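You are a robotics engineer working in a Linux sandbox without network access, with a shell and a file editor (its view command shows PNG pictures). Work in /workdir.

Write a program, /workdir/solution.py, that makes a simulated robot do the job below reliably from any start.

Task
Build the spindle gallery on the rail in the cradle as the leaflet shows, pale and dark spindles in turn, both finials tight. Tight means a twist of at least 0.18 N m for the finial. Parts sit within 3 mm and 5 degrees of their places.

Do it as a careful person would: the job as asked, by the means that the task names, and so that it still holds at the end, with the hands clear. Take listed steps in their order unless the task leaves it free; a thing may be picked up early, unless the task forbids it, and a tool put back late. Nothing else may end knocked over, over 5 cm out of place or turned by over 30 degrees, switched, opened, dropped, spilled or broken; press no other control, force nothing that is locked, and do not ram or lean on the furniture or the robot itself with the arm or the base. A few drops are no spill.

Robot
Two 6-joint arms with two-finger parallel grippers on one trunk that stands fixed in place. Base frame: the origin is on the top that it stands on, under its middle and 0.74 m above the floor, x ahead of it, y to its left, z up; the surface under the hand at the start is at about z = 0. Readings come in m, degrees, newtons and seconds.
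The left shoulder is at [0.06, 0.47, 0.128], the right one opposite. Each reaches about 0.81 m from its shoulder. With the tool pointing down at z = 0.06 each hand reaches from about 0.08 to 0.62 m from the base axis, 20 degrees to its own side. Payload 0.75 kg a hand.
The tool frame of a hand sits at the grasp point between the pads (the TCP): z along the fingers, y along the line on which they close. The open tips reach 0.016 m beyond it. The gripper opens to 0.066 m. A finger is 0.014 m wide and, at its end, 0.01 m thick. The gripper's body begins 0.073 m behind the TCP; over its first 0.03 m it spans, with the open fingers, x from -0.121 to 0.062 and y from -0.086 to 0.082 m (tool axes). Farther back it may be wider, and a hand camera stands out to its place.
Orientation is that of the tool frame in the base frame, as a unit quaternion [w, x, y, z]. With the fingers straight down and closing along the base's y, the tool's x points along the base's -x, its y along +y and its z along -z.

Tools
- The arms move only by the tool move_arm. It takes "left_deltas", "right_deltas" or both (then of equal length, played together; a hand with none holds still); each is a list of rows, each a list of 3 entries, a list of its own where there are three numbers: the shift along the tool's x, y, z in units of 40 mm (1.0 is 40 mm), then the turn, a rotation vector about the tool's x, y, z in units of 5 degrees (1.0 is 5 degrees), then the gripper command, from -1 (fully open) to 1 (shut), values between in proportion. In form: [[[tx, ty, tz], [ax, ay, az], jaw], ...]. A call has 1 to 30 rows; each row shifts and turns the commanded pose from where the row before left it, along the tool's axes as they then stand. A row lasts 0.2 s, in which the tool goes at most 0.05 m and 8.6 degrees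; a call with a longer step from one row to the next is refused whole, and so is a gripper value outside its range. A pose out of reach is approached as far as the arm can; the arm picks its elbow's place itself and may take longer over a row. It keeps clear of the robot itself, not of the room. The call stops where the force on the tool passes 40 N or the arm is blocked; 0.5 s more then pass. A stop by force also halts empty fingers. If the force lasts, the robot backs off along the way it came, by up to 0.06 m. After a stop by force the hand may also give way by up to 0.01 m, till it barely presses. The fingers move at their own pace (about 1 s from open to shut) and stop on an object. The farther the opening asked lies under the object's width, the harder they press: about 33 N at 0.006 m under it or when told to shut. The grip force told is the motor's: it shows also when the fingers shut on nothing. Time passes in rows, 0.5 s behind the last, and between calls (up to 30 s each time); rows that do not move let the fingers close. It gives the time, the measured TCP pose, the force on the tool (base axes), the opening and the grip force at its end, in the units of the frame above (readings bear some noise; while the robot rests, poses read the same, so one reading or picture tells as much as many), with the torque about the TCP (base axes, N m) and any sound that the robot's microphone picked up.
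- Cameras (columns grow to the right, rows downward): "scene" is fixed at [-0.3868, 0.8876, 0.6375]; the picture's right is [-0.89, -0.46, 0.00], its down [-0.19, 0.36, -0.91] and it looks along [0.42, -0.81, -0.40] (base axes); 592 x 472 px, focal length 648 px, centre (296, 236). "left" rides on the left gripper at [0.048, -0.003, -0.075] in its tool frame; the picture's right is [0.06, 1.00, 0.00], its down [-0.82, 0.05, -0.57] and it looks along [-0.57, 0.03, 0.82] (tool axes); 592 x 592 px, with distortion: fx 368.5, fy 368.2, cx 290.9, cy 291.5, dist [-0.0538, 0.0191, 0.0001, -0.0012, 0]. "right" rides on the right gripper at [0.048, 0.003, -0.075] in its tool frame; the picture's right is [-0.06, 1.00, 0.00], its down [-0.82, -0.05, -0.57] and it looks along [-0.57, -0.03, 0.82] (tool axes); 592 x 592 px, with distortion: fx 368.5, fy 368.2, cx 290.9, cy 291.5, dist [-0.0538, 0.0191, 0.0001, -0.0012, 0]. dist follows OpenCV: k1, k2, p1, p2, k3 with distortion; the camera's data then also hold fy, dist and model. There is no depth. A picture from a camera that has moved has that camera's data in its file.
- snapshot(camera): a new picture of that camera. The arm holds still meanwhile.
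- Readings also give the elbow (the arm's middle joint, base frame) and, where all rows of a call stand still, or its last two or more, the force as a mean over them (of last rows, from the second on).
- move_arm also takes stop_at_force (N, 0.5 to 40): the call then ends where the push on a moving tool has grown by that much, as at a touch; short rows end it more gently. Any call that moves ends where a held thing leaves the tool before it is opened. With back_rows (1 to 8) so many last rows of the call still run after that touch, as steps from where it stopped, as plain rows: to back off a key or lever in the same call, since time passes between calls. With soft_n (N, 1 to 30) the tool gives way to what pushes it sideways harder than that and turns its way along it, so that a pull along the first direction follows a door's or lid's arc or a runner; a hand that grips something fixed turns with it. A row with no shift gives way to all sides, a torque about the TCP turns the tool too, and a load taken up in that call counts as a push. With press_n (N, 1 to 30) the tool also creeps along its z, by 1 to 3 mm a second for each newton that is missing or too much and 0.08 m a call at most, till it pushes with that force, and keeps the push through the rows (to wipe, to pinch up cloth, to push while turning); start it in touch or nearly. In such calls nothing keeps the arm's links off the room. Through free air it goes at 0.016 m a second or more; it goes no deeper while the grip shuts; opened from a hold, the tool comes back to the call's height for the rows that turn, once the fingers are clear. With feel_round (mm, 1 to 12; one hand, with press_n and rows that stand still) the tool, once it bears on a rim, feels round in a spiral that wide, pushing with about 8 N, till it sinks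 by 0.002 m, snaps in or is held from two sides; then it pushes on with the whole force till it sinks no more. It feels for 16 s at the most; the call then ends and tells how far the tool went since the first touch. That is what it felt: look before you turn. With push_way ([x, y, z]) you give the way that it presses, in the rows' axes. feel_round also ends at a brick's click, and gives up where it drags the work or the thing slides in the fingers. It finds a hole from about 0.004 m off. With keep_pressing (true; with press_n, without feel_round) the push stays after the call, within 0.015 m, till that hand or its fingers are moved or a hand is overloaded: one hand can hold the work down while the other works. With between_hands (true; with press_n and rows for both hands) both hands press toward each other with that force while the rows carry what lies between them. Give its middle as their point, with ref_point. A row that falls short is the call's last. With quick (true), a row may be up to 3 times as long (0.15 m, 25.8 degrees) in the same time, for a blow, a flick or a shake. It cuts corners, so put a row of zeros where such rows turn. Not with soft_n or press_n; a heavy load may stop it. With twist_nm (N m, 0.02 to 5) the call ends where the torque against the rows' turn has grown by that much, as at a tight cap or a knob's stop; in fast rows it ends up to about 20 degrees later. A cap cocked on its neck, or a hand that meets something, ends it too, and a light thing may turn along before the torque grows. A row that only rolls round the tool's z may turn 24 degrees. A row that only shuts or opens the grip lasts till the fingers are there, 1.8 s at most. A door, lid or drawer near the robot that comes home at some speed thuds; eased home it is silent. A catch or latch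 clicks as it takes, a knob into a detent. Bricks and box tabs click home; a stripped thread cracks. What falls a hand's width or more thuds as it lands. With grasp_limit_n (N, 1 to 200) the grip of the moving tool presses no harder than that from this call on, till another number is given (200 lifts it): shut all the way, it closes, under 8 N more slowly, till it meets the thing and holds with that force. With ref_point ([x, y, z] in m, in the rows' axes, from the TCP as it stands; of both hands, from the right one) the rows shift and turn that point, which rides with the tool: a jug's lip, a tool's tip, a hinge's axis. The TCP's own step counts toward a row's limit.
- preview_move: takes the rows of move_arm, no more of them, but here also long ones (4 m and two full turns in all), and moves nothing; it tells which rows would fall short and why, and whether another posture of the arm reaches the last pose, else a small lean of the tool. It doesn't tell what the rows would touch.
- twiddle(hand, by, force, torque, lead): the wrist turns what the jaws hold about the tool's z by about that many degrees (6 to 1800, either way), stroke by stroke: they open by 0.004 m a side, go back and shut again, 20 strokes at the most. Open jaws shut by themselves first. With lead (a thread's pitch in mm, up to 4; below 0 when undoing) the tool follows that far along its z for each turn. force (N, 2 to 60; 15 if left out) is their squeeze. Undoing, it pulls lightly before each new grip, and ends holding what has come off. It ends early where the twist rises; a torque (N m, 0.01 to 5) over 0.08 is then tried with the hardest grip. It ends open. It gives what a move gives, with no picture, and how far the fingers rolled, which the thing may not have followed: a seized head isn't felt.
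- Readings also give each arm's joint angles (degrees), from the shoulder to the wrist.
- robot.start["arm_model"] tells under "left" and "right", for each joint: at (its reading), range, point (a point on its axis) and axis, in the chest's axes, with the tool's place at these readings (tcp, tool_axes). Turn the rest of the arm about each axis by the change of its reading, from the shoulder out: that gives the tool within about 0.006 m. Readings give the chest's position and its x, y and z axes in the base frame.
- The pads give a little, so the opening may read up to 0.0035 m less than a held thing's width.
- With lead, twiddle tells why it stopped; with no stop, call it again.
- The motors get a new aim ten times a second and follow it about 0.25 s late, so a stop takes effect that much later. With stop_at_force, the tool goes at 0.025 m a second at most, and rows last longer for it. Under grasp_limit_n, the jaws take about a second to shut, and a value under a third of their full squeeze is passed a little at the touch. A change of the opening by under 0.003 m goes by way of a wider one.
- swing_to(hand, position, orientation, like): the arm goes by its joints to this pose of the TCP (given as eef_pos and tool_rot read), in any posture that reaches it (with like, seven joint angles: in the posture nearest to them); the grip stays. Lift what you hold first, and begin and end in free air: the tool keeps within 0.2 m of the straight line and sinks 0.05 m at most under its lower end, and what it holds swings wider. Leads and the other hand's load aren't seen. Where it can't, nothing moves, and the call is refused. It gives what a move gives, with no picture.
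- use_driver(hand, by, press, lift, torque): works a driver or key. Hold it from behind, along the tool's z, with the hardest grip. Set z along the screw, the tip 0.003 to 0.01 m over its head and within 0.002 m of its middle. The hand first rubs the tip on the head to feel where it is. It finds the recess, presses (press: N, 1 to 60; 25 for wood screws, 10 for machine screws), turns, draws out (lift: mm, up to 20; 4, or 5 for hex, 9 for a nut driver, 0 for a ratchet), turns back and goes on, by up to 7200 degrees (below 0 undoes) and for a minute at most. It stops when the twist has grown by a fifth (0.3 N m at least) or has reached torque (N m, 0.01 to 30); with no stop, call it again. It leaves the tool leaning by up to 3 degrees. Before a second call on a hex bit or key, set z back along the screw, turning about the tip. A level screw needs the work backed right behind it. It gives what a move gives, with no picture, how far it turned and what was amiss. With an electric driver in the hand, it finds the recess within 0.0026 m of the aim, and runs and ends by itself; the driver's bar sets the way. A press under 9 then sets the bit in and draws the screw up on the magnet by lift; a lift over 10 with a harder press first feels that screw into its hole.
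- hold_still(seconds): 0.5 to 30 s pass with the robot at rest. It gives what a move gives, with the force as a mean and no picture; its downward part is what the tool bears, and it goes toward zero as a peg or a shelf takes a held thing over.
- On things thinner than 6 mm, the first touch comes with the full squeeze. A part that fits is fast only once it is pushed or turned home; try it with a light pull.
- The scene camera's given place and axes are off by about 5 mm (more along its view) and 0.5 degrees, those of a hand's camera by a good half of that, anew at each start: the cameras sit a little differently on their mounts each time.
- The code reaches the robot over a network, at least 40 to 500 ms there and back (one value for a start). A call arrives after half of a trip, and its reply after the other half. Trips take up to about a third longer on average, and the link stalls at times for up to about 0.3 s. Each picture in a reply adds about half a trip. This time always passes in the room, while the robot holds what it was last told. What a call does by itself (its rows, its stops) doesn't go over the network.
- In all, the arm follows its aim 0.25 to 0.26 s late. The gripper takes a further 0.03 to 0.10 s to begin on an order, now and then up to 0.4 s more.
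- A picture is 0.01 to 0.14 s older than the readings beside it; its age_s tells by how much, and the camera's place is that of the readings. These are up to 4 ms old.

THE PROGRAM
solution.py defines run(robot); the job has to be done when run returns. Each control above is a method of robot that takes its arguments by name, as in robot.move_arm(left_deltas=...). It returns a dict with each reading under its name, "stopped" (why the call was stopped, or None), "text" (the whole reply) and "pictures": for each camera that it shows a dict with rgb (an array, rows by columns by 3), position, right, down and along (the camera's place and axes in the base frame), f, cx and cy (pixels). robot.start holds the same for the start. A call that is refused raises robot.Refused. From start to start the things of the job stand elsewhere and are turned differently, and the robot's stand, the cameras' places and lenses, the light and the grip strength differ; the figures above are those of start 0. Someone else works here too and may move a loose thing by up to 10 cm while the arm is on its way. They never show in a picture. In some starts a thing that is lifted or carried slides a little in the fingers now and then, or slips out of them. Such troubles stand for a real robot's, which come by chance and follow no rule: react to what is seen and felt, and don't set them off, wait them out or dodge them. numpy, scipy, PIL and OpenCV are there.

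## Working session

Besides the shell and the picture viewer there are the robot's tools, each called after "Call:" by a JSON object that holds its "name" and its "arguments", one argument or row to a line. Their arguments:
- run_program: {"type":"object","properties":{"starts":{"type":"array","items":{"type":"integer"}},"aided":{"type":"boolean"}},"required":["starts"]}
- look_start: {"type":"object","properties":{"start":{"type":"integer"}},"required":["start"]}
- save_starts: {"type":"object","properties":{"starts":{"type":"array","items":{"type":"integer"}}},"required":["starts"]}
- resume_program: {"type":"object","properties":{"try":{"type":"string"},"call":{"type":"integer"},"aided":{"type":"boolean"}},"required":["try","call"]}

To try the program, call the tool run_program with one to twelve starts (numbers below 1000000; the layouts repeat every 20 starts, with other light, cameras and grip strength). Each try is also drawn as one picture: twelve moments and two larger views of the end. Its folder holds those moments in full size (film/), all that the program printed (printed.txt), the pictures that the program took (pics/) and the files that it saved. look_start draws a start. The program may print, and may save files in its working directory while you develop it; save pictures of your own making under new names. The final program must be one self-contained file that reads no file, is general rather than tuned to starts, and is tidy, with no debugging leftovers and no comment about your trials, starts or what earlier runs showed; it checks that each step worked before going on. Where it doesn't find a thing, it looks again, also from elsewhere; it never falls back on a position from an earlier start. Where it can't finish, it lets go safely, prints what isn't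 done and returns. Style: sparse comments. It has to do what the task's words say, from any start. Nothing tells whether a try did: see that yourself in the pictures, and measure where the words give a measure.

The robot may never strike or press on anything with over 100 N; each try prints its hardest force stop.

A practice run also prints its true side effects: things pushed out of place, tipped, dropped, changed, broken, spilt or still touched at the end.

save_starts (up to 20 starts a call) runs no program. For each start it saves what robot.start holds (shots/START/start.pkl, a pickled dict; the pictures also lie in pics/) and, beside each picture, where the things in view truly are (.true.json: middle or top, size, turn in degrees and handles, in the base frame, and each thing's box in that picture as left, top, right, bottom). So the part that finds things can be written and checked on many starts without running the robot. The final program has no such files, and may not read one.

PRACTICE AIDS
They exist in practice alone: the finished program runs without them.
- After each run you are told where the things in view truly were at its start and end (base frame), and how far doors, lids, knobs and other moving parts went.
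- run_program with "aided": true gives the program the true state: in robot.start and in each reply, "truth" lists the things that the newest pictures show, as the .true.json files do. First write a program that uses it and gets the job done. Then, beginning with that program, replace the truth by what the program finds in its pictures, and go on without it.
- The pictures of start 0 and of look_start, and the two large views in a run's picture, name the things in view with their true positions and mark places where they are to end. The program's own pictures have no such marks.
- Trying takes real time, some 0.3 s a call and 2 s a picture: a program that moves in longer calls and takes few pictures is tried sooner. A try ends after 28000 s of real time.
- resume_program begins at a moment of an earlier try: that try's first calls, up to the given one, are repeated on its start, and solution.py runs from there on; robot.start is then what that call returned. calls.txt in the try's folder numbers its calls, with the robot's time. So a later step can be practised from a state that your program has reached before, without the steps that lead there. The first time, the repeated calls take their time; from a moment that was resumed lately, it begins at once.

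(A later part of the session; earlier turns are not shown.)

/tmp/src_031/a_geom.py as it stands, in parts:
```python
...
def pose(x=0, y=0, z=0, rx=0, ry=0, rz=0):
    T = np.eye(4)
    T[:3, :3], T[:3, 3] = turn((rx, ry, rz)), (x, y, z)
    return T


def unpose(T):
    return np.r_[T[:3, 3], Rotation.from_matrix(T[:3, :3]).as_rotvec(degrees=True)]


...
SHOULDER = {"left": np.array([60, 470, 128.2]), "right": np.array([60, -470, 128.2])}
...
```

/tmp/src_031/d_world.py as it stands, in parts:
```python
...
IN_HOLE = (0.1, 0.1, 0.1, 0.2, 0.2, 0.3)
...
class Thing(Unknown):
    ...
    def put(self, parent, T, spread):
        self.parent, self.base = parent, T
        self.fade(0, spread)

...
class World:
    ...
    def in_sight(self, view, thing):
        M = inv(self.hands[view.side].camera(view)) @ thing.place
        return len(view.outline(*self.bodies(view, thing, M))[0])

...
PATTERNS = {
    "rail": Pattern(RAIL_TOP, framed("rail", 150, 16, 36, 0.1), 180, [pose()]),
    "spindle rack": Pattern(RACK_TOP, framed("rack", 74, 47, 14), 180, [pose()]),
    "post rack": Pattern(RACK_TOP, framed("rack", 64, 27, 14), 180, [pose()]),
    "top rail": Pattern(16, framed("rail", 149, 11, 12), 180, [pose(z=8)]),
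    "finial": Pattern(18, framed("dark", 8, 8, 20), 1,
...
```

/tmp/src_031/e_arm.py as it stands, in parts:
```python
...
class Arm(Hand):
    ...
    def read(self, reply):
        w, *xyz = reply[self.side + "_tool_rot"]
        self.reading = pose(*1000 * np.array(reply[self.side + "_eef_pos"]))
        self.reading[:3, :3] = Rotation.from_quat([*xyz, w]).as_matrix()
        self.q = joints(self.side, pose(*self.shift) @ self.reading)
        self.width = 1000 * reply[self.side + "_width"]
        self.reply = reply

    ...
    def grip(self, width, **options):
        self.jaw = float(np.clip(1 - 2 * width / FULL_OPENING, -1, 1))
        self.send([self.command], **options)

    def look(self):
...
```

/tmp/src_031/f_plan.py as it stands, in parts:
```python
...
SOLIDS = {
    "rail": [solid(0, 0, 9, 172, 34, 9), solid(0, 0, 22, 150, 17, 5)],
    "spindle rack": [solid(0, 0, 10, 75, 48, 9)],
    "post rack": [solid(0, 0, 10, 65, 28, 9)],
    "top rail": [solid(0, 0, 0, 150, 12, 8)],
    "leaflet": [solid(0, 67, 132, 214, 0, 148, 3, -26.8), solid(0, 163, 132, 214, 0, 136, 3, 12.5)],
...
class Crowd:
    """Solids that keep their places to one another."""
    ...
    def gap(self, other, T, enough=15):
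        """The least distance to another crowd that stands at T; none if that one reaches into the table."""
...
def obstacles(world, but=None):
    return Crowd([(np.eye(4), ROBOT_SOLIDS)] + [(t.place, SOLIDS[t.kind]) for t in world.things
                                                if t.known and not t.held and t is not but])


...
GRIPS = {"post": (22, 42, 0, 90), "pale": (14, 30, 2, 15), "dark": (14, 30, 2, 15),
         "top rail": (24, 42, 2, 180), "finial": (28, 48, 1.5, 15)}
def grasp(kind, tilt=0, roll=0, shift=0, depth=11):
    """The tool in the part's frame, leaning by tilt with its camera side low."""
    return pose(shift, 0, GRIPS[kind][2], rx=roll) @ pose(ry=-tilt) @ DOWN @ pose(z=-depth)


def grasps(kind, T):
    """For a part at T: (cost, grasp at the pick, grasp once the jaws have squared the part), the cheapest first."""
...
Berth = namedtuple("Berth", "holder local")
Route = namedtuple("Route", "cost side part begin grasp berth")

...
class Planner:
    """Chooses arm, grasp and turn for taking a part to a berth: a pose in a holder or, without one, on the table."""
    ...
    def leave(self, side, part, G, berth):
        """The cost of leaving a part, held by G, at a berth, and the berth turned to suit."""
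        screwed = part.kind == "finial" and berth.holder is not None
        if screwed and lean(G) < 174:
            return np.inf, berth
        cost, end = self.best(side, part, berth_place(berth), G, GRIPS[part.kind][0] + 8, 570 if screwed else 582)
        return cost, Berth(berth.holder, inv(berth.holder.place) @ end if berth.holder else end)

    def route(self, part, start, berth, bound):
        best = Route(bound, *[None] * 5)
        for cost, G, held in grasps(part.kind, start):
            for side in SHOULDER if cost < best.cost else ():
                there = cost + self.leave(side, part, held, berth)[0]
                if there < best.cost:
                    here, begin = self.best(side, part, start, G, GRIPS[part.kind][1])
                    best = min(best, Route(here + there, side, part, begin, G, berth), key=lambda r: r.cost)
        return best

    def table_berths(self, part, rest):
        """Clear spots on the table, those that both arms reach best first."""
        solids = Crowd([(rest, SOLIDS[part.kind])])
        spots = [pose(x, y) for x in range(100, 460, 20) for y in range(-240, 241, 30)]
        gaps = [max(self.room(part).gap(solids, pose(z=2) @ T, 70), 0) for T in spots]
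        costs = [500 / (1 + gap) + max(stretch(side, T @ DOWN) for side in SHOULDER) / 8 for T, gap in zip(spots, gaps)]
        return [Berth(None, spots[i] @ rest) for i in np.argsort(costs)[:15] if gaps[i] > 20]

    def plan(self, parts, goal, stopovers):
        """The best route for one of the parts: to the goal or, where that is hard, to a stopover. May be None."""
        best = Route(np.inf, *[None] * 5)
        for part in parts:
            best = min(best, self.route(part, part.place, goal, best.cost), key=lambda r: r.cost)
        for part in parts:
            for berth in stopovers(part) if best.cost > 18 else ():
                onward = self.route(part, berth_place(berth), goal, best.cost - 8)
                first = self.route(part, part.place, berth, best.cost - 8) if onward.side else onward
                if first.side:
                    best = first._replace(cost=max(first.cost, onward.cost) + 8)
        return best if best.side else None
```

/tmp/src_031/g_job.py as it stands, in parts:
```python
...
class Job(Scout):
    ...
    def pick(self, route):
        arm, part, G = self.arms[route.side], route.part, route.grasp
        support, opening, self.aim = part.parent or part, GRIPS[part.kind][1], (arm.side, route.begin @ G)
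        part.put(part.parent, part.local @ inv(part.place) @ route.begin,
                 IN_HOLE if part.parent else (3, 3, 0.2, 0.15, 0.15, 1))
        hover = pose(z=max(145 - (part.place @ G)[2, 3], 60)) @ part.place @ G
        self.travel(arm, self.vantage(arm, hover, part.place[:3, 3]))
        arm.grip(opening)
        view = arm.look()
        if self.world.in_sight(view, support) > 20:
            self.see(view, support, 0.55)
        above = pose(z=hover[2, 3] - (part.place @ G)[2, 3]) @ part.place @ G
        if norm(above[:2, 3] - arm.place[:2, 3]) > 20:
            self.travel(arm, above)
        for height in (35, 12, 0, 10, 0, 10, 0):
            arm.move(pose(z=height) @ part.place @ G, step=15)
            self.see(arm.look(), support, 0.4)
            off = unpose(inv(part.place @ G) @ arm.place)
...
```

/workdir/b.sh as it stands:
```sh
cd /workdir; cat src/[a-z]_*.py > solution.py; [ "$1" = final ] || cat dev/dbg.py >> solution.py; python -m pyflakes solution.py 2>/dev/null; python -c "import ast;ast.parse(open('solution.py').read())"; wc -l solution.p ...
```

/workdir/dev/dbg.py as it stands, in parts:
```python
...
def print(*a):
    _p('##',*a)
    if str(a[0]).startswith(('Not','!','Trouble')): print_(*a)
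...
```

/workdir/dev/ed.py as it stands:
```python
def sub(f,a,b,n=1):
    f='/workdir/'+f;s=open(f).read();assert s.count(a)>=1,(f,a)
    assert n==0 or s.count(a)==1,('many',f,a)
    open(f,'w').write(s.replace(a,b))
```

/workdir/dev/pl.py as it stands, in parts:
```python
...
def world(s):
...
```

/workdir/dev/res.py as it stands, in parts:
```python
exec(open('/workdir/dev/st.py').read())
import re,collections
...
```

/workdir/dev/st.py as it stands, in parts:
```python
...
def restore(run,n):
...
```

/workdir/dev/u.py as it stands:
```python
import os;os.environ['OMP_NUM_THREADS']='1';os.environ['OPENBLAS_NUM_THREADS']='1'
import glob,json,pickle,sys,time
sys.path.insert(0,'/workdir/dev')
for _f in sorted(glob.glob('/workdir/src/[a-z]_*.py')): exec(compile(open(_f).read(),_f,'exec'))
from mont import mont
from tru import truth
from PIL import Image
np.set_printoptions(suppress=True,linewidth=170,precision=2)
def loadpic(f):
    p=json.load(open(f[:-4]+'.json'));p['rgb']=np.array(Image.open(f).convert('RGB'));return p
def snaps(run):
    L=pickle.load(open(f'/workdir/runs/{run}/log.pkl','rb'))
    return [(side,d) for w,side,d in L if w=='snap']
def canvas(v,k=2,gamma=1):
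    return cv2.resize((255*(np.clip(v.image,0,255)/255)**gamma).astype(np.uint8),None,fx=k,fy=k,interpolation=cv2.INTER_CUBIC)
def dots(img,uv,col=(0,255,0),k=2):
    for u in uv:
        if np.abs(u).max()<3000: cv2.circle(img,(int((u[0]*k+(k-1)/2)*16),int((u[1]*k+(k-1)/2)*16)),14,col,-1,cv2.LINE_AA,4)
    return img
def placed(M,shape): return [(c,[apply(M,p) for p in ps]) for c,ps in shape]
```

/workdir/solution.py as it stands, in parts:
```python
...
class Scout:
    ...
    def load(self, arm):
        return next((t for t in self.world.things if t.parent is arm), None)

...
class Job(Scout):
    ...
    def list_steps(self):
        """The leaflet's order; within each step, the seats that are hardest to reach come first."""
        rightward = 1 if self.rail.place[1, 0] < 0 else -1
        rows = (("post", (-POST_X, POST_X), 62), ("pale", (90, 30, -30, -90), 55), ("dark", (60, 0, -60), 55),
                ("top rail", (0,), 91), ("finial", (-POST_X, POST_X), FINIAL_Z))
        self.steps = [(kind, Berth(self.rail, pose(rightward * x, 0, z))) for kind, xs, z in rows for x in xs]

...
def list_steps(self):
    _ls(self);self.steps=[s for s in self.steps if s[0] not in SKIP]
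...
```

```bash
cd /workdir; cat src/d_world.py src/a_geom.py src/b_shapes.py
```

```text
# ---------------------------------------------------------------- the map

COLUMNS = ("post", "spindle", "pale", "dark")
ON_TABLE = (40, 40, 0.2, 0.15, 0.15, 20)
IN_HOLE = (0.1, 0.1, 0.1, 0.2, 0.2, 0.3)
FIT_FLOOR = np.diag([0.08, 0.08, 0.08, 0.08, 0.08, 0.05]) ** 2
PLAY = np.array([0.15, 0.2, 0.25, 0.4, 0.4, 0.35])
CELL, CELLS, MAP_MIDDLE = 2.5, 500, np.array([250.0, -40.0])


class Unknown:
    """Six numbers of the map's joint estimate."""

    def __init__(self, world, spread=(0,) * 6):
        self.world, self.at = world, np.arange(6) + len(world.x)
        world.x, world.P = np.pad(world.x, (0, 6)), np.pad(world.P, (0, 6))
        self.loosen(spread)

    @property
    def value(self):
        return self.world.x[self.at]

    def loosen(self, spread):
        self.world.P[self.at, self.at] += np.square(spread)

    def fade(self, keep, spread):
        self.world.x[self.at] *= keep
        self.world.P[self.at] *= np.reshape(keep, (-1, 1))
        self.world.P[:, self.at] *= keep
        self.loosen(spread)


class Thing(Unknown):
    def __init__(self, world, kind):
        self.kind, self.parent, self.base, self.last = kind, None, None, pose(*MAP_MIDDLE)
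        super().__init__(world)
        world.things.append(self)

    def put(self, parent, T, spread):
        self.parent, self.base = parent, T
        self.fade(0, spread)

    def loosen(self, spread):
        """For a thing on the table, the spread is along the table's axes."""
        R = np.kron(np.eye(2), self.base[:3, :3] if self.base is not None and not self.parent else np.eye(3))
        self.world.P[np.ix_(self.at, self.at)] += R.T * np.square(spread) @ R

    def lose(self):
        self.last, self.parent, self.base = self.place, None, None

    def chain(self):
        return [self] + (self.parent.chain() if self.parent else [])

    @property
    def known(self):
        return self.base is not None and (not isinstance(self.parent, Thing) or self.parent.known)

    @property
    def held(self):
        return isinstance(self.parent, Hand)

    @property
    def fallen(self):
        return lean(self.place) > 45

    @property
    def local(self):
        return self.base @ pose(*self.value)

    @property
    def place(self):
        return self.parent.place @ self.local if self.parent else self.local

    @property
    def shape(self):
        return SHAPES.get("lying " + self.kind if self.parent is None else self.kind) or SHAPES[self.kind]

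    @property
    def layer(self):
        if self.held:
            return 5
        if self.kind in COLUMNS:
            return 1
        if self.kind == "leaflet":
            return -1
        if self.kind == "top rail":
            return 2 if self.parent else 0
        return (3 if self.parent else 1) if self.kind == "finial" else 0


class Hand:
    """Where a hand and its camera truly are: lasting joint errors, passing ones, and the camera's seat."""

    def __init__(self, world, side):
        self.world, self.side, self.q, self.last_seen = world, side, np.zeros(6), np.zeros(6)
        self.bias = Unknown(world, (0.5, 0.8, 1.0, 2.5, 2.5, 3.0))
        self.play = Unknown(world, PLAY)
        self.eye = Unknown(world, (2, 2, 4, 0.3, 0.3, 0.3))
        world.hands[side] = self

    def chain(self):
        return [self.bias, self.play]

    @property
    def error(self):
        return self.bias.value + self.play.value

    @property
    def place(self):
        return forward(self.side, self.q + self.error)

    @property
    def mount(self):
        return MOUNT[self.side] @ pose(*self.eye.value)

    def camera(self, view):
        return forward(self.side, view.q + self.error) @ self.mount

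    def advance(self, q):
        travel = abs(q - self.last_seen)
        keep = 0.995 * np.exp(-0.5 * ((travel + 0.3 * travel.max()) / 12) ** 2)
        self.play.fade(keep, PLAY * np.sqrt(1 - keep ** 2))
        self.bias.loosen(np.full(6, 0.015 * np.sqrt(travel[1:5].max())))
        self.last_seen = q


class World:
    def __init__(self):
        self.x, self.P, self.things, self.hands = np.zeros(0), np.zeros((0, 0)), [], {}

    def save(self):
        return self.x.copy(), self.P.copy(), [(t.parent, t.base) for t in self.things]

    def restore(self, saved):
        self.x, self.P = saved[0].copy(), saved[1].copy()
        for thing, (parent, base) in zip(self.things, saved[2]):
            thing.parent, thing.base = parent, base

    def bodies(self, view, target=None, M=None):
        """All that the view should show, and which bodies belong to the target, drawn at M."""
        hand = self.hands[view.side]
        camera = hand.camera(view)
        to_camera = inv(camera)
        away = {thing: norm(thing.place[:2, 3] - camera[:2, 3]) for thing in self.things if thing.known}
        load = min((far for thing, far in away.items() if thing.held and thing.kind in COLUMNS), default=0)
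        drawn = [(4, 0, False, [(None, p) for _, p in moved(inv(hand.mount), finger_bodies(view.width))])]
        for thing, far in away.items():
            member = target in thing.chain()
            T = (M @ inv(target.place) if member else to_camera) @ thing.place
            layer = 6 if thing.layer == 1 and far < load - 12 else thing.layer
            drawn.append((layer, -far, member, moved(T, thing.shape)))
        if target and target.held:
            drawn[0] = (4, 0, False, moved(inv(hand.mount), finger_bodies(view.width)))
        drawn = [(member, body) for _, _, member, shape in sorted(drawn, key=lambda d: d[:2]) for body in shape]
        return [body for _, body in drawn], [k for k, (member, body) in enumerate(drawn) if member and body[0]]

    def measure(self, view, unknowns, relative, scene, least=0.6, widest=20):
        """Fits an outline and, if enough of it is there, corrects the map. Gives the share found, None if unseen."""
        at = np.unique(np.concatenate([u.at for u in unknowns]))
        M0, J = relative(), np.zeros((6, len(self.x)))
        for i in at:
            self.x[i] += 0.01
            J[:, i] = unpose(inv(M0) @ relative()) / 0.01
            self.x[i] -= 0.01
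        S = J @ self.P @ J.T + FIT_FLOOR
        fit = view.fit(M0, S, scene, widest)
        if fit.count < 20:
            return None
        if surprise(fit.step, S) > 50:
            return 0.0
        share = min(fit.share, fit.lengthwise + 0.1)
        if share >= least:
            gain = self.P @ J.T @ inv(S)
            self.x += gain @ fit.step
            self.P -= gain @ (S - fit.spread) @ gain.T
        return share

    def observe(self, view, thing, **options):
        hand = self.hands[view.side]
        share = self.measure(view, [*hand.chain(), hand.eye, *thing.chain()],
                             lambda: inv(hand.camera(view)) @ thing.place,
                             lambda M: self.bodies(view, thing, M), **options)
        view.camera = hand.camera(view)
        return share

    def follow(self, view, thing, spread, guesses=()):
        """Observes a thing that has most likely stayed put, but may have shifted by spread or to one of the guesses."""
        before, trials = self.save(), []
        for guess in (None, pose(), *guesses):
            self.restore(before)
            if guess is not None:
                thing.put(thing.parent, thing.local @ guess, spread)
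            share = self.observe(view, thing, least=0.45)
            if share is None and guess is None:
                return None
            trials.append(((share or 0) - 0.08 * (guess is not None), share or 0, self.save()))
            if max(t[1] for t in trials) > (0.85 if len(trials) < 3 else 0.6):
                break
        _, share, saved = max(trials, key=lambda t: t[0])
        self.restore(saved)
        view.camera = self.hands[view.side].camera(view)
        return share

    def calibrate(self, view):
        hand = self.hands[view.side]
        (colour, plates), carriages = finger_bodies(view.width)
        for plate in plates:
            self.measure(view, [hand.eye], lambda: inv(hand.mount),
                         lambda M: (moved(M, [(colour, [plate]), carriages]), [0]), least=0.8)

    def in_sight(self, view, thing):
        M = inv(self.hands[view.side].camera(view)) @ thing.place
        return len(view.outline(*self.bodies(view, thing, M))[0])

    def stuffs(self, view):
        """Which pixels show what stuff, leaving out those that known things explain."""
        hand = self.hands[view.side]
        bodies = moved(inv(hand.mount), finger_bodies(view.width))
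        for thing in self.things:
            if thing.known:
                bodies += moved(inv(hand.mount) @ thing.local if thing.parent is hand
                                else inv(view.camera) @ thing.place, thing.shape)
        hidden = view.paint([(None, [piece for _, pieces in bodies for piece in pieces])])[0] > 0
        light, red, warm = view.tones(hidden)
        wood, reddish = warm > 0.16, red > 0.45 * warm
        return {"seen": ~hidden,
                "rack": wood & ~reddish & (light > -0.5),
                "rail": wood & reddish & (light > -0.45),
                "reddish": wood & reddish,
                "dark": (warm > 0.22) & reddish & (light < -0.3),
                "paper": ~wood & (light > 0.25),
                "bare": ~wood & (light < 0.3)}

    def search(self, views, pattern, step=4):
        """The poses on the table at which a pattern matches best, with their scores."""
        height, patches, turns, _ = pattern
        axis = (np.arange(CELLS) - CELLS / 2) * CELL
        grid = np.stack([*np.meshgrid(axis + MAP_MIDDLE[0], axis + MAP_MIDDLE[1]), np.full((CELLS, CELLS), height)], -1)
        maps = {name: np.zeros((CELLS, CELLS), np.float32) for name in {"seen", *(p[0] for p in patches)}}
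        for view in views:
            P = apply(inv(view.camera), grid)
            uv, stuffs = view.project(P), self.stuffs(view)
            weight = (view.inside(uv) & (P[..., 2] > 30) & view.lookup(stuffs["seen"], uv)) * (300 / norm(P, axis=-1)) ** 6
            for name in maps:
                maps[name] += weight * view.lookup(stuffs[name], uv)
        seen = maps.pop("seen") + 0.004
        maps = {name: (value + 0.4 * 0.004) / seen for name, value in maps.items()}
        best, best_yaw = np.zeros((CELLS, CELLS), np.float32), np.zeros((CELLS, CELLS))
        for yaw in range(0, turns, step):
            A = cv2.getRotationMatrix2D((CELLS / 2, CELLS / 2), yaw, 1)
            turned = {name: cv2.warpAffine(value, A, (CELLS, CELLS)) for name, value in maps.items()}
            score = np.ones((CELLS, CELLS), np.float32)
            for name, x, y, hx, hy, weight in patches:
                mean = cv2.blur(turned[name], (2 * round(hx / CELL) + 1, 2 * round(hy / CELL) + 1))
                score *= np.roll(0.1 + 0.9 * np.maximum(mean, 0), (-round(y / CELL), -round(x / CELL)), (0, 1)) ** weight
            score = cv2.warpAffine(score, A, (CELLS, CELLS), flags=cv2.WARP_INVERSE_MAP | cv2.INTER_LINEAR)
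            best_yaw[score > best] = yaw
            best = np.maximum(best, score)
        best[(abs(grid[..., 0] - 250) > 400) | (abs(grid[..., 1]) > 600)] = 0
        found = []
        for _ in range(4):
            i = np.unravel_index(best.argmax(), best.shape)
            found.append((float(best[i]), pose(*grid[i][:2], rz=best_yaw[i])))
            best[norm(grid[..., :2] - grid[i][:2], axis=-1) < 30] = 0
        return found


def framed(stuff, hx, hy, gap, weight=0.25):
    """Patches for a box of one stuff with bare table round it."""
    return [(stuff, 0, 0, hx, hy, 1),
            *[("bare", s * (hx + gap), 0, 4, hy, weight) for s in (-1, 1)],
            *[("bare", 0, s * (hy + gap), hx, 4, weight) for s in (-1, 1)]]


# How a thing looks from above: the height of its top, patches (stuff, x, y, half length, half width, weight), the turn
# after which these repeat, and the poses in which it may rest there.
Pattern = namedtuple("Pattern", "height patches turns rests")
PATTERNS = {
    "rail": Pattern(RAIL_TOP, framed("rail", 150, 16, 36, 0.1), 180, [pose()]),
    "spindle rack": Pattern(RACK_TOP, framed("rack", 74, 47, 14), 180, [pose()]),
    "post rack": Pattern(RACK_TOP, framed("rack", 64, 27, 14), 180, [pose()]),
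    "top rail": Pattern(16, framed("rail", 149, 11, 12), 180, [pose(z=8)]),
    "finial": Pattern(18, framed("dark", 8, 8, 20), 1,
                      [pose(z=18)] + [pose(z=14, rz=yaw) @ pose(ry=90) for yaw in range(0, 360, 45)]),
    "pale": Pattern(8, framed("rack", 32, 3, 13, 0.1), 180, [pose(z=7, ry=90)]),
    "dark": Pattern(8, framed("dark", 32, 3, 13, 0.1), 180, [pose(z=7, ry=90)]),
    "post": Pattern(18, framed("reddish", 28, 9, 13, 0.1), 180, [pose(11, 0, 11, ry=90), pose(-11, 0, 11, ry=-90)]),
    "leaflet": Pattern(0, [("paper", 0, 14, 208, 12, 1), ("bare", 0, -9, 208, 7, 0.5),
                           ("bare", -225, 6, 12, 8, 0.2), ("bare", 225, 6, 12, 8, 0.2)], 360, [pose()]),
}


"""Builds the spindle gallery. Lengths are in mm and angles in degrees."""
import re
from collections import namedtuple
from functools import lru_cache

import cv2
import numpy as np
from numpy.linalg import inv, norm
from scipy.spatial.transform import Rotation

# ---------------------------------------------------------------- geometry


def turn(vector):
    return cv2.Rodrigues(np.radians(np.asarray(vector, float)))[0]


def pose(x=0, y=0, z=0, rx=0, ry=0, rz=0):
    T = np.eye(4)
    T[:3, :3], T[:3, 3] = turn((rx, ry, rz)), (x, y, z)
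    return T


def unpose(T):
    return np.r_[T[:3, 3], Rotation.from_matrix(T[:3, :3]).as_rotvec(degrees=True)]


def apply(T, points):
    return np.asarray(points) @ T[:3, :3].T + T[:3, 3]


def between(A, B, share):
    T = A @ pose(0, 0, 0, *share * unpose(inv(A) @ B)[3:])
    T[:3, 3] = A[:3, 3] + share * (B[:3, 3] - A[:3, 3])
    return T


def heading(T):
    return np.degrees(np.arctan2(T[1, 0], T[0, 0]))


def lean(T):
    return np.degrees(np.arccos(np.clip(T[2, 2], -1, 1)))


DOWN = pose(ry=180)
UPPER_ARM, FOREARM, HAND = 305.9, 300.0, 199.8
SHOULDER = {"left": np.array([60, 470, 128.2]), "right": np.array([60, -470, 128.2])}
FLANGE = turn((0, 90, 0))


def forward(side, q):
    upper = turn((0, 0, q[0])) @ turn((0, q[1], 0))
    fore = upper @ turn((0, q[2] - 90, 0))
    hand = fore @ turn((q[3], 0, 0)) @ turn((0, q[4], 0)) @ turn((q[5], 0, 0))
    T = np.eye(4)
    T[:3, :3] = hand @ FLANGE
    T[:3, 3] = SHOULDER[side] + UPPER_ARM * upper[:, 2] + FOREARM * fore[:, 0] + HAND * hand[:, 0]
    return T


def stretch(side, T):
    return norm(T[:3, 3] - HAND * T[:3, 2] - SHOULDER[side])


def joints(side, T):
    w = T[:3, 3] - HAND * T[:3, 2] - SHOULDER[side]
    a, b, d = UPPER_ARM, FOREARM, np.clip(norm(w), 20, UPPER_ARM + FOREARM - 0.01)
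    q0, q1, q2 = np.degrees([
        np.arctan2(w[1], w[0]),
        np.arctan2(np.hypot(w[0], w[1]), w[2]) - np.arccos((a * a + d * d - b * b) / (2 * a * d)),
        np.pi - np.arccos((a * a + b * b - d * d) / (2 * a * b))])
    M = (turn((0, 0, q0)) @ turn((0, q1 + q2 - 90, 0))).T @ T[:3, :3] @ FLANGE.T
    wrist = np.arctan2(M[1, 0], -M[2, 0]), np.arccos(np.clip(M[0, 0], -1, 1)), np.arctan2(M[0, 1], M[0, 2])
    return np.r_[q0, q1, q2, np.degrees(wrist)]


# ---------------------------------------------------------------- shapes

COLOURS = {"table": (125, 125, 125), "rail": (178, 122, 90), "cradle": (100, 72, 68), "rack": (185, 160, 122),
           "pale": (170, 147, 108), "dark": (78, 53, 40), "post": (135, 85, 58), "hole": (58, 32, 18),
           "steel": (165, 165, 165), "finger": (38, 38, 38), "rail side": (115, 70, 48), "rack side": (125, 105, 75),
           "cradle side": (52, 35, 33), "paper": (200, 200, 200)}
RAIL_TOP, RACK_TOP, POST_X = 27.0, 19.0, 128.0


def block(hx, hy, z0, z1, x=0, y=0):
    return np.array([(x + a * hx, y + b * hy, z) for a in (-1, 1) for b in (-1, 1) for z in (z0, z1)], float)


def lathe(*profile, x=0, y=0):
    a = np.arange(24) * np.pi / 12
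    return np.vstack([np.c_[x + 1.005 * r * np.cos(a), y + 1.005 * r * np.sin(a), z + 0 * a] for r, z in profile])


def mirrored(piece):
    return piece * (1, 1, -1)


SPINDLE_END = [lathe((4.5, 15), (5.5, 17.5), (4.2, 21)), lathe((4.2, 21), (6.5, 24), (6.5, 28))]
SPINDLE_TENON = lathe((4, 28), (4, 36.3), (2.5, 38))
SPINDLE = [lathe((4.5, -15), (7, -7), (7, 7), (4.5, 15)), *SPINDLE_END, *map(mirrored, SPINDLE_END), SPINDLE_TENON]
STUD = lathe((3, 21), (3, 47), (2.2, 48))
SPINDLE_PLACES = [pose(x, y, 47) for x in (-54, -18, 18, 54) for y in (-28, 28)]
POST_PLACES = [pose(x, 0, 54) for x in (-35, 35)]


def slab(colour, hx, hy, z0, z1):
    return [(colour + " side", [block(hx, hy, z0, z1)]), (colour, [block(hx, hy, z1, z1)])]


def holes(z, places, radius=None):
    return ("hole", [lathe((radius, z), x=x, y=y) if radius else block(6.2, 6.2, z, z, x, y) for x, y in places])


# A shape is a list of bodies, each a colour and convex pieces, in the order that they cover one another.
SHAPES = {
    "rail": [*slab("cradle", 172, 34.2, 0, 17.3), *slab("rail", 150, 17, 17.3, RAIL_TOP),
             holes(RAIL_TOP, [(30 * i, 0) for i in range(-3, 4)], 4.1), holes(RAIL_TOP, [(-POST_X, 0), (POST_X, 0)])],
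    "spindle rack": [*slab("rack", 75, 48, 0, RACK_TOP), holes(RACK_TOP, [T[:2, 3] for T in SPINDLE_PLACES], 4.3)],
    "post rack": [*slab("rack", 65, 28, 0, RACK_TOP), holes(RACK_TOP, [T[:2, 3] for T in POST_PLACES])],
    "top rail": [*slab("rail", 150, 12, -8, 8), holes(8, [(-POST_X, 0), (POST_X, 0)], 3.5)],
    "leaflet": [("paper", [np.array([(x, y, z) for x in (-215, 215) for y, z in ((0, 0), (134, 265), (193, 0))])])],
    "post": [("post", [block(11, 11, -35, 21)]), ("steel", [STUD])],
    "spindle": [(None, SPINDLE)],
    "pale": [("pale", SPINDLE)],
    "dark": [("dark", SPINDLE)],
    "lying post": [("post", [block(11, 11, -35, 21), block(6, 6, -49, -35)]), ("steel", [STUD])],
    "lying pale": [("pale", [*SPINDLE, mirrored(SPINDLE_TENON)])],
    "lying dark": [("dark", [*SPINDLE, mirrored(SPINDLE_TENON)])],
    "finial": [("dark", [lathe((11.2, -18), (11.2, -16), (7.6, -11.5)), lathe((4.9, 13.5), (3, 18)),
                         lathe((7.6, -11.5), (14, -4.5), (14, 5.7), (4.9, 13.5))])],
}


def moved(T, bodies):
    return [(colour, [apply(T, piece) for piece in pieces]) for colour, pieces in bodies]


def finger_bodies(width):
    """The fingers as their own camera sees them, and the carriages that hide the corners of the picture."""
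    plate = np.array([(7.7, 0, 16.9), (-2.1, 0, 16.9), (7.7, 2.2, 16.9),
                      (-28.1, 7.2, -55), (22.4, 7.2, -55), (22.4, 32.6, -55)]) + (0, width / 2, 0)
    carriage = block(25, 40, -60, -41, y=width / 2 + 56)
    return [("finger", [plate, plate * (1, -1, 1)]), (None, [carriage, carriage * (1, -1, 1)])]
```

```bash
cd /workdir; cat dev/dbg.py; cat dev/st.py; cat dev/fault.py f.sh; ls runs | tail -14; grep -n "" runs/031_start181/dbg.txt | tail -30 | cut -c1-200
```

```text
# ---- debug
import os, time, pickle, builtins
_T0=time.time();_LOG=open('dbg.txt','w');_MV=open('moves.txt','w');_N=[0];_CLK=[0]
def _p(*a):
    print_(*a,file=_LOG);_LOG.flush()
print_=builtins.print
def print(*a):
    _p('##',*a)
    if str(a[0]).startswith(('Not','!','Trouble')): print_(*a)
np.set_printoptions(suppress=True,linewidth=200,precision=2)
_look=Arm.look
def look(self):
    v=_look(self);_N[0]+=1;v.n=_N[0];v.marks=None;_MV.write(repr(('look',self.side,v.q.round(3).tolist()))+'\n')
    _p('look',v.n,self.side,'t',self.reply['clock'],'at',self.place[:3,3].round(1),'w',round(self.width,1))
    if SAVE: pickle.dump((self.world.x,self.world.P,[(t.kind,getattr(t.parent,'side',None) or (t.parent and self.world.things.index(t.parent)),t.base) for t in self.world.things],v.q,v.width,self.side),open(f'st{v.n:03d}.pkl','wb'))
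    return v
Arm.look=look
_fit=View.fit
def fit(self,M0,S,scene,widest=20):
    r=_fit(self,M0,S,scene,widest);x,S1,share,n=r.step,r.spread,(r.share,r.lengthwise),r.count
    self.last=(x,S,S1,share,n)
    if n>=12:
        P,N,st=self.outline(*scene(M0@pose(*x)))
        if len(P):
            uv=self.project(P);off,tr=self.edges(uv,N,st,3);ok=(tr>.5)&(abs(off)<.9+.4*self.f[0]/P[:,2])
            if self.marks is None: self.marks=[]
            self.marks.append((uv,ok))
            im=cv2.resize(np.clip(self.image,0,255).astype(np.uint8),None,fx=2,fy=2,interpolation=cv2.INTER_LINEAR)
            for uv,ok in self.marks[-3:]:
                for u,o in zip(uv,ok): cv2.circle(im,(int((u[0]*2+.5)*16),int((u[1]*2+.5)*16)),18,(0,255,0) if o else (255,0,0),-1,cv2.LINE_AA,4)
            cv2.imwrite(f'v{self.n:03d}.jpg',im[::-1,::-1,::-1],[1,85])
    return r
View.fit=fit
_obs=World.observe
def observe(self,view,thing,**k):
    s=_obs(self,view,thing,**k);x,S,S1,share,n=view.last
    _p('   fit',view.n,thing.kind,'held' if thing.held else '',s if s is None else round(s,2),np.array(share),n,'step',x,'sd',np.sqrt(np.diag(S1)),*(['local',unpose(inv(DOWN)@thing.local)] if thing.held else []))
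    return s
World.observe=observe
_send=Arm.send
def send(self,commands,**o):
    q0=self.q.copy();c0=self.command.copy();r=_send(self,commands,**o)
    _MV.write(repr((self.side,c0.round(3).tolist(),q0.round(3).tolist(),[c.round(3).tolist() for c in commands[-6:]],len(commands),self.q.round(3).tolist(),r,o,self.slack.round(2).tolist()))+'\n');_MV.flush()
    _p('   send',self.side[0],len(commands),o or '','->',self.place[:3,3].round(1),'F',self.reply[self.side+'_ft_force'],'w',round(self.width,1),(self.reply['stopped'] or '')[:130])
    return r
Arm.send=send
_loc=Scout.locate
def locate(self,t,views):
    r=_loc(self,t,views);_p('locate',t.kind,r,*([t.place[:3,3].round(1),round(heading(t.place),1)] if r else []));return r
Scout.locate=locate
_run=run
def run(robot):
    try: _run(robot)
    finally: print_('real',round(time.time()-_T0),'cpu',round(time.process_time()),'looks',_N[0])
SAVE=True
_ls=Job.list_steps
def list_steps(self):
    _ls(self);self.steps=[s for s in self.steps if s[0] not in SKIP]
Job.list_steps=list_steps
_roll=Arm.roll
def roll(self,d,*a,**o):
    r=_roll(self,d,*a,**o);_p('   roll',round(d),o,'q5',self.q[5].round(1),'T',self.reply[self.side+'_ft_torque'],'F',self.reply[self.side+'_ft_force'],'w',round(self.width,1),(self.reply['stopped'] or '')[:100]);return r
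Arm.roll=roll
_fol=World.follow
def follow(self,view,thing,*a):
    b=thing.base;l=thing.local;s=_fol(self,view,thing,*a)
    if thing.base is not b: print('! shifted',view.n,thing.kind,'held' if thing.held else '',s and round(s,2),unpose(inv(l)@thing.local).round(1))
    return s
World.follow=follow
SKIP=()
_press=Arm.press
def press(self,f):
    z=self.place[:3,3];_press(self,f);_p('   press',(self.place[:3,3]-z).round(1),'F',self.reply[self.side+'_ft_force'],self.reply['stopped'],self.reply['text'][:0])
Arm.press=press
def _wrap(name,after):
    f=getattr(Job,name)
    def g(self,*a,**k):
        r=f(self,*a,**k);after(self,r,*a);return r
    setattr(Job,name,g)
_wrap('sight',lambda s,r,*a:print('  sight',r.round(1).tolist()))
def _pushed(s,r,arm,part,berth,nudge,height,enough):
    print('  pushed',r.round(1).tolist())
    if r[:,2].max()>=(7 if part is s.top and height<0 else FEET[part.kind][1]-3): print('! retry',part.kind,height,r.round(1).tolist())
_wrap('push',_pushed)
_wrap('confirm',lambda s,r,arm,part:print('  confirm',part.kind,part.value.round(1)))
_wrap('regrip',lambda s,r,arm,f,force:print('  finial at',round(r,2),'hand off',unpose(inv(f.place@grasp('finial'))@arm.place)[[0,1,2]].round(1)))
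_pick=Job.pick
def pick(self,route):
    print(route.part.kind,route.side,round(route.cost,1),'lean',round(180-lean(route.grasp)),route.berth.local[:3,3]);_pick(self,route)
Job.pick=pick
exec(open('/workdir/dev/u.py').read())
def restore(run,n):
    x,P,things,q,width,side=pickle.load(open(f'/workdir/runs/{run}/st{n:03d}.pkl','rb'))
    W=World();H={s:Hand(W,s) for s in SHOULDER}
    for k,p,b in things: Thing(W,k)
    for t,(k,p,b) in zip(W.things,things): t.parent=H[p] if isinstance(p,str) else None if p is None else W.things[p];t.base=b
    W.x,W.P=x,P
    f=sorted(g for g in glob.glob(f'/workdir/runs/{run}/pics/*.png') if '/000_' not in g)[n-1]
    v=View(side,loadpic(f),width);H[side].q=H[side].last_seen=v.q;v.camera=H[side].camera(v);v.n=n
    return W,v

# ---- practice only: the debug build lets go of one part itself, to rehearse picking it up again
import random
KINDS=__KINDS__
FAULT=[random.Random(os.urandom(8)).choice(KINDS)]
def list_steps(self):
    _ls(self);k=FAULT[0][0];print('! FAULT',FAULT,os.getcwd())
    self.steps=[s for s in self.steps if s[0]=='post' and k=='finial'][:1]+[s for s in self.steps if s[0]==k][:1]
Job.list_steps=list_steps
_del=Job.deliver
def deliver(self,arm,part,berths):
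    if FAULT and FAULT[0][0]==part.kind:
        _,phase=FAULT.pop()
        T=arm.place;goal=pose(z=50)@carrier(part,berths[0]);goal[:3,:3]=T[:3,:3]
        if phase=='high': arm.move(pose(z=40)@T)
        if phase=='mid':
            M=between(T,goal,0.5);M[2,3]=175;self.travel(arm,M)
        if phase=='hover':
            b=Planner(self.world,self.penalty).leave(arm.side,part,inv(part.local),berths[0])[1]
            self.travel(arm,carrier(part,b,z=FEET[part.kind][1]+22))
        arm.grip(arm.width+8);arm.grip(0)
        print('! let go at',part.place[:3,3].round())
        raise Trouble('rehearsal')
    _del(self,arm,part,berths)
Job.deliver=deliver
cd /workdir; sh b.sh; sed "s/__KINDS__/$1/" dev/fault.py >> solution.py; python -m pyflakes solution.py
030_start192
030_start195
031_start176
031_start177
031_start180
031_start181
031_start182
031_start184
031_start185
031_start190
031_start193
031_start194
031_start195
031_start206
641:look 118 right t 573.1 at [191.8 -27.9 297.2] w 65.9
642:   fit 118 rail  0.93 [0.93 0.87] 979 step [ 0.04 -0.15 -0.02 -0.03 -0.01  0.01] sd [0.22 0.17 0.46 0.12 0.12 0.07]
643:   fit 118 top rail  0.17 [0.17 0.27] 287 step [ 0.18 -0.51 -4.32  0.07 -0.09 -0.2 ] sd [0.37 0.27 0.84 0.33 0.28 0.17]
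644:locate top rail False
645:   send r 15  -> [ 300.7 -470.3  289.7] F [5.6, 0.1, 4.9] w 65.9 
646:   send l 16  -> [192.7  27.5 297.5] F [-1.7, 5.1, -3.6] w 66.0 
647:look 119 left t 585.1 at [192.5  27.7 297.9] w 66.0
648:   fit 119 rail  0.88 [0.89 0.78] 883 step [-0.2   0.15 -0.06  0.01  0.01  0.02] sd [0.23 0.16 0.45 0.11 0.11 0.06]
649:   fit 118 top rail  0.17 [0.17 0.27] 288 step [ 0.18 -0.52 -4.33  0.07 -0.09 -0.2 ] sd [0.37 0.27 0.84 0.33 0.28 0.17]
650:   fit 119 top rail  0.13 [0.13 0.04] 228 step [ 0.02  0.3   1.99 -0.01  0.01 -0.07] sd [0.43 0.37 1.34 0.32 0.31 0.19]
651:   fit 118 top rail  0.93 [0.93 0.97] 183 step [-2.15 -1.52 -0.1  -0.03  0.01 -2.11] sd [0.51 0.39 0.63 0.21 0.21 0.16]
652:locate top rail True [366.4 -17.2   8. ] 85.9
653:## Trouble: there is no way to bring the top rail to its seat
654:   send l 1  -> [193.   26.6 297.3] F [-1.7, 3.7, -1.9] w 66.0 
655:   send l 2  -> [189.4  35.6 307.1] F [0.5, -2.4, -1.2] w 66.0 
656:   send l 2  -> [204.4  31.1 299.8] F [-2.4, 4.9, -1.3] w 66.0 
657:look 120 left t 596.4 at [204.3  31.3 300. ] w 66.0
658:   fit 120 rail  0.87 [0.89 0.77] 862 step [ 0.12 -0.16  0.01 -0.01 -0.02 -0.01] sd [0.24 0.15 0.47 0.11 0.11 0.06]
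659:   send l 15  -> [300.9 471.1 291. ] F [4.7, -0.4, 2.9] w 66.0 
660:   send r 16  -> [191.9 -31.3 298.4] F [-2.5, -10.6, -7.8] w 65.9 
661:look 121 right t 607.0 at [192.3 -31.4 298.4] w 65.9
662:   fit 121 rail  0.91 [0.91 0.84] 969 step [ 0.04  0.31  0.1   0.02  0.   -0.01] sd [0.22 0.16 0.44 0.12 0.12 0.07]
663:   fit 121 top rail  0.12 [0.12 0.2 ] 288 step [ 0.13 -0.36 -2.7   0.04 -0.14  0.1 ] sd [0.39 0.28 0.91 0.32 0.28 0.17]
664:   fit 121 top rail  0.93 [0.93 0.97] 179 step [-2.02 -4.08 -0.1  -0.03  0.01 -2.13] sd [0.52 0.38 0.62 0.21 0.21 0.16]
665:locate top rail True [366.5 -17.1   8. ] 85.9
666:## Trouble: there is no way to bring the top rail to its seat
667:   send r 15  -> [ 301.3 -469.6  290. ] F [5.3, 1.3, 3.6] w 65.9 
668:## Not done: top rail
669:## Not done: finial
670:## Not done: finial
```

```bash
cd /workdir; cat > /tmp/e1.py <<'EOF'
exec(open('/workdir/dev/ed.py').read())
sub('src/f_plan.py','''Route = namedtuple("Route", "cost side part begin grasp berth")''','''Route = namedtuple("Route", "cost side part begin grasp opening berth", defaults=[None] * 6)''')
sub('src/f_plan.py','''        best = Route(bound, *[None] * 5)
        for cost, G, held in grasps(part.kind, start):
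            for side in SHOULDER if cost < best.cost else ():
                there = cost + self.leave(side, part, held, berth)[0]
                if there < best.cost:
                    here, begin = self.best(side, part, start, G, GRIPS[part.kind][1])
                    best = min(best, Route(here + there, side, part, begin, G, berth), key=lambda r: r.cost)
        return best
''','''        best, (width, wide, _, _) = Route(bound), GRIPS[part.kind]
        for cost, G, held in grasps(part.kind, start):
            for side in SHOULDER if cost < best.cost else ():
                there = cost + self.leave(side, part, held, berth)[0]
                for opening, risk in ((wide, 0), (width + 7, 8)):
                    if there + risk < best.cost:
                        here, begin = self.best(side, part, start, G, opening)
                        route = Route(here + there + risk, side, part, begin, G, opening, berth)
                        best = min(best, route, key=lambda r: r.cost)
        return best
''')
sub('src/f_plan.py','best = Route(np.inf, *[None] * 5)','best = Route(np.inf)')
sub('src/g_job.py','''        support, opening, self.aim = part.parent or part, GRIPS[part.kind][1], (arm.side, route.begin @ G)''','''        support, self.aim = part.parent or part, (arm.side, route.begin @ G)''')
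sub('src/g_job.py','''        arm.grip(opening)
        view = arm.look()
        if self.world.in_sight(view, support) > 20:''','''        arm.grip(route.opening)
        view = arm.look()
        if self.world.in_sight(view, support) > 20:''')
EOF
python /tmp/e1.py; sh b.sh; cat dev/pl.py | head -20; cat dev/u.py; nproc
cat > /tmp/t8.py <<'EOF'
exec(open('/workdir/dev/st.py').read())
import time
W,v=restore('031_start181',121)
top=next(t for t in W.things if t.kind=='top rail');rail=W.things[0];leaf=W.things[1]
print(unpose(leaf.place).round(1))
for d in (0,2,4,-2,-4,-8):
    top.put(None,pose(366.5+d,-17.1,8,rz=85.9),IN_HOLE)
    room=obstacles(W,but=top)
    g=room.gap(Crowd([(top.place,SOLIDS['top rail'])]),pose(z=2),60)
    pl=Planner(W,lambda *a:0);t=time.time()
    r=pl.plan([top],Berth(rail,pose(0,0,91)),lambda p:pl.table_berths(p,PATTERNS[p.kind].rests[0]@pose(rz=90)))
    print(d,round(g,1),r and (round(r.cost,1),r.side,r.opening,unpose(r.grasp@inv(grasp('top rail'))).round(),r.berth.holder is not None),round(time.time()-t,1))
EOF
python /tmp/t8.py
```

```text
1665 solution.py
exec(open('dev/u.py').read())
def world(s):
    W=World();T=truth(s);P={}
    def add(kind,M,parent=None):
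        t=Thing(W,kind);t.put(parent,M,IN_HOLE);P.setdefault(kind,[]).append(t);return t
    for t in T:
        c=np.array(t['centre'])*1e3;k={'bottom rail':'rail','corner post':'post','pale spindle':'pale','dark spindle':'dark'}.get(t['name'],t['name'])
        if k=='leaflet': add(k,pose(c[0],c[1],rz=t['yaw'])@pose(y=-96.5))
        elif k in SOLIDS: add(k,pose(c[0],c[1],0 if k in('rail','post rack','spindle rack') else c[2],rz=t['yaw']))
    for k,r in (('pale','spindle rack'),('dark','spindle rack'),('post','post rack')):
        for t in P.get(k,[]):
            if r in P: t.put(P[r][0],inv(P[r][0].place)@t.place,IN_HOLE)
    return W,P
if __name__=='__main__':
  for s in map(int,sys.argv[1:]):
    W,P=world(s);rail=P['rail'][0];t0=time.time();out=[]
    racks={k:(P[r][0],pl) for k,r,pl in (('pale','spindle rack',SPINDLE_PLACES),('dark','spindle rack',SPINDLE_PLACES),('post','post rack',POST_PLACES)) if r in P}
    seq=[('post',x,62) for x in(-128,128)]+[('pale',x,55) for x in(90,30,-30,-90)]+[('dark',x,55) for x in(60,0,-60)]+[('top rail',0,91)]+[('finial',x,117) for x in(-128,128)]
    done=[]
    for i,(k,x,z) in enumerate(seq):
import os;os.environ['OMP_NUM_THREADS']='1';os.environ['OPENBLAS_NUM_THREADS']='1'
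import glob,json,pickle,sys,time
sys.path.insert(0,'/workdir/dev')
for _f in sorted(glob.glob('/workdir/src/[a-z]_*.py')): exec(compile(open(_f).read(),_f,'exec'))
from mont import mont
from tru import truth
from PIL import Image
np.set_printoptions(suppress=True,linewidth=170,precision=2)
def loadpic(f):
    p=json.load(open(f[:-4]+'.json'));p['rgb']=np.array(Image.open(f).convert('RGB'));return p
def snaps(run):
    L=pickle.load(open(f'/workdir/runs/{run}/log.pkl','rb'))
    return [(side,d) for w,side,d in L if w=='snap']
def canvas(v,k=2,gamma=1):
    return cv2.resize((255*(np.clip(v.image,0,255)/255)**gamma).astype(np.uint8),None,fx=k,fy=k,interpolation=cv2.INTER_CUBIC)
def dots(img,uv,col=(0,255,0),k=2):
    for u in uv:
        if np.abs(u).max()<3000: cv2.circle(img,(int((u[0]*k+(k-1)/2)*16),int((u[1]*k+(k-1)/2)*16)),14,col,-1,cv2.LINE_AA,4)
    return img
def placed(M,shape): return [(c,[apply(M,p) for p in ps]) for c,ps in shape]
2
[392.5 -82.5   0.   -0.   -0.  -92. ]
0 8.2 (np.float64(15.8), 'right', 31, array([ 0., -0.,  0., -5., -0.,  0.]), True) 0.7
2 6.3 (np.float64(19.7), 'right', 31, array([-20.,  -0.,   0.,  -5.,  -0.,   0.]), True) 4.1
4 4.4 (np.float64(25.4), 'right', 31, array([-40.,  -0.,   0., -10.,   0.,  -0.]), True) 4.6
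-2 10.2 (np.float64(13.9), 'right', 31, array([ 0., -0.,  0., -5., -0.,  0.]), True) 0.6
-4 12.2 (np.float64(9.7), 'right', 42, array([ 0., -0.,  0., -5., -0.,  0.]), True) 0.4
-8 16.2 (np.float64(5.5), 'right', 42, array([ 0., -0.,  0., -5., -0.,  0.]), True) 0.2
```

```bash
cd /workdir; tail -5 runs/031_start181/calls.txt | cut -c1-160; cat > dev/resume.py <<'EOF'

# ---- practice only: takes up the map of an earlier try
_init=Job.__init__
def init(self,robot):
    _init(self,robot)
    x,P,things,q,width,side=pickle.load(open('__STATE__','rb')) if 0 else pickle.loads(__import__('base64').b64decode(__BLOB__))
    W=self.world
    for t,(k,p,b) in zip(W.things,things): t.kind=k;t.parent=self.arms[p] if isinstance(p,str) else None if p is None else W.things[p];t.base=b
    W.x,W.P=x,P
    self.spindles=[s for s in self.spindles if s.known]
    self.busy=self.arms[side];self.busy.last_seen=q
    self.list_steps()
    for i in range(6): self.busy.look()
Job.__init__=init
EOF
cat > r.sh <<'EOF'
cd /workdir; sh b.sh; python - "$1" <<'E'
import sys,base64
s=open('dev/resume.py').read().replace('__BLOB__',repr(base64.b64encode(open(sys.argv[1],'rb').read())))
open('solution.py','a').write(s)
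E
EOF
sh r.sh runs/031_start181/st121.pkl
```

```text
317 596.6 s snapshot
318 602.2 s move_arm
319 607.0 s move_arm
320 607.2 s snapshot
321 618.6 s move_arm
1665 solution.py
```

Call:
{"name": "resume_program", "arguments": {
  "try": "031_start181",
  "call": 320
}}

```text
start 181: the program ran to its end; ended at 1074 s after 251 calls; force stops 0; side effects: none; picture: runs/032_start181/film.png
truly, at the start (base frame, m): top rail middle [0.319, -0.037, 0.008], turned -91.0 degrees; pale spindle middle [0.202, 0.267, 0.047], turned -57.0 degrees; dark spindle middle [0.242, 0.207, 0.047], turned -57.0 degrees; pale spindle middle [0.222, 0.237, 0.047], turned -57.0 degrees; dark spindle middle [0.261, 0.177, 0.047], turned -57.0 degrees; pale spindle middle [0.289, 0.238, 0.047], turned -57.0 degrees; dark spindle middle [0.249, 0.298, 0.047], turned -57.0 degrees; pale spindle middle [0.269, 0.268, 0.047], turned -57.0 degrees; corner post middle [0.266, -0.328, 0.054], turned -94.0 degrees; corner post middle [0.261, -0.397, 0.054], turned -94.0 degrees; finial middle [0.352, -0.261, 0.018], turned -21.0 degrees; finial middle [0.38, -0.338, 0.018], turned 8.0 degrees; leaflet middle [0.492, -0.085, 0.133], turned -92.0 degrees; bottom rail middle [0.24, -0.088, 0.018], turned -90.0 degrees; spindle rack middle [0.255, 0.237, 0.01], turned -57.0 degrees; post rack middle [0.263, -0.363, 0.01], turned -94.0 degrees
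truly, at the end (base frame, m): top rail middle [0.24, -0.087, 0.091], turned -90.0 degrees; pale spindle middle [0.24, -0.177, 0.055], turned -104.0 degrees; dark spindle middle [0.24, -0.087, 0.055], turned -92.0 degrees; pale spindle middle [0.24, -0.117, 0.055], turned -105.0 degrees; dark spindle middle [0.24, -0.027, 0.055], turned -91.0 degrees; pale spindle middle [0.24, 0.003, 0.055], turned -89.0 degrees; dark spindle middle [0.24, -0.147, 0.055], turned -132.0 degrees; pale spindle middle [0.24, -0.057, 0.055], turned -89.0 degrees; corner post middle [0.24, -0.215, 0.062], turned -2.0 degrees; corner post middle [0.24, 0.041, 0.062], turned -2.0 degrees; finial middle [0.24, -0.215, 0.117], turned -147.0 degrees; finial middle [0.24, 0.041, 0.117], turned -169.0 degrees; post rack middle [0.261, -0.359, 0.01], turned -95.0 degrees; spindle rack middle [0.254, 0.241, 0.01], turned -59.0 degrees; guide disc middle [0.31, -0.818, 0.006], turned -90.0 degrees
! shifted 65 finial  0.73 [-0.5  1.  -0.8  0.4  0.3 -0. ]
! shifted 72 finial  0.77 [-0.1  0.4 -0.4  0.5  0.1  0. ]
real 1239 cpu 63 looks 81
```

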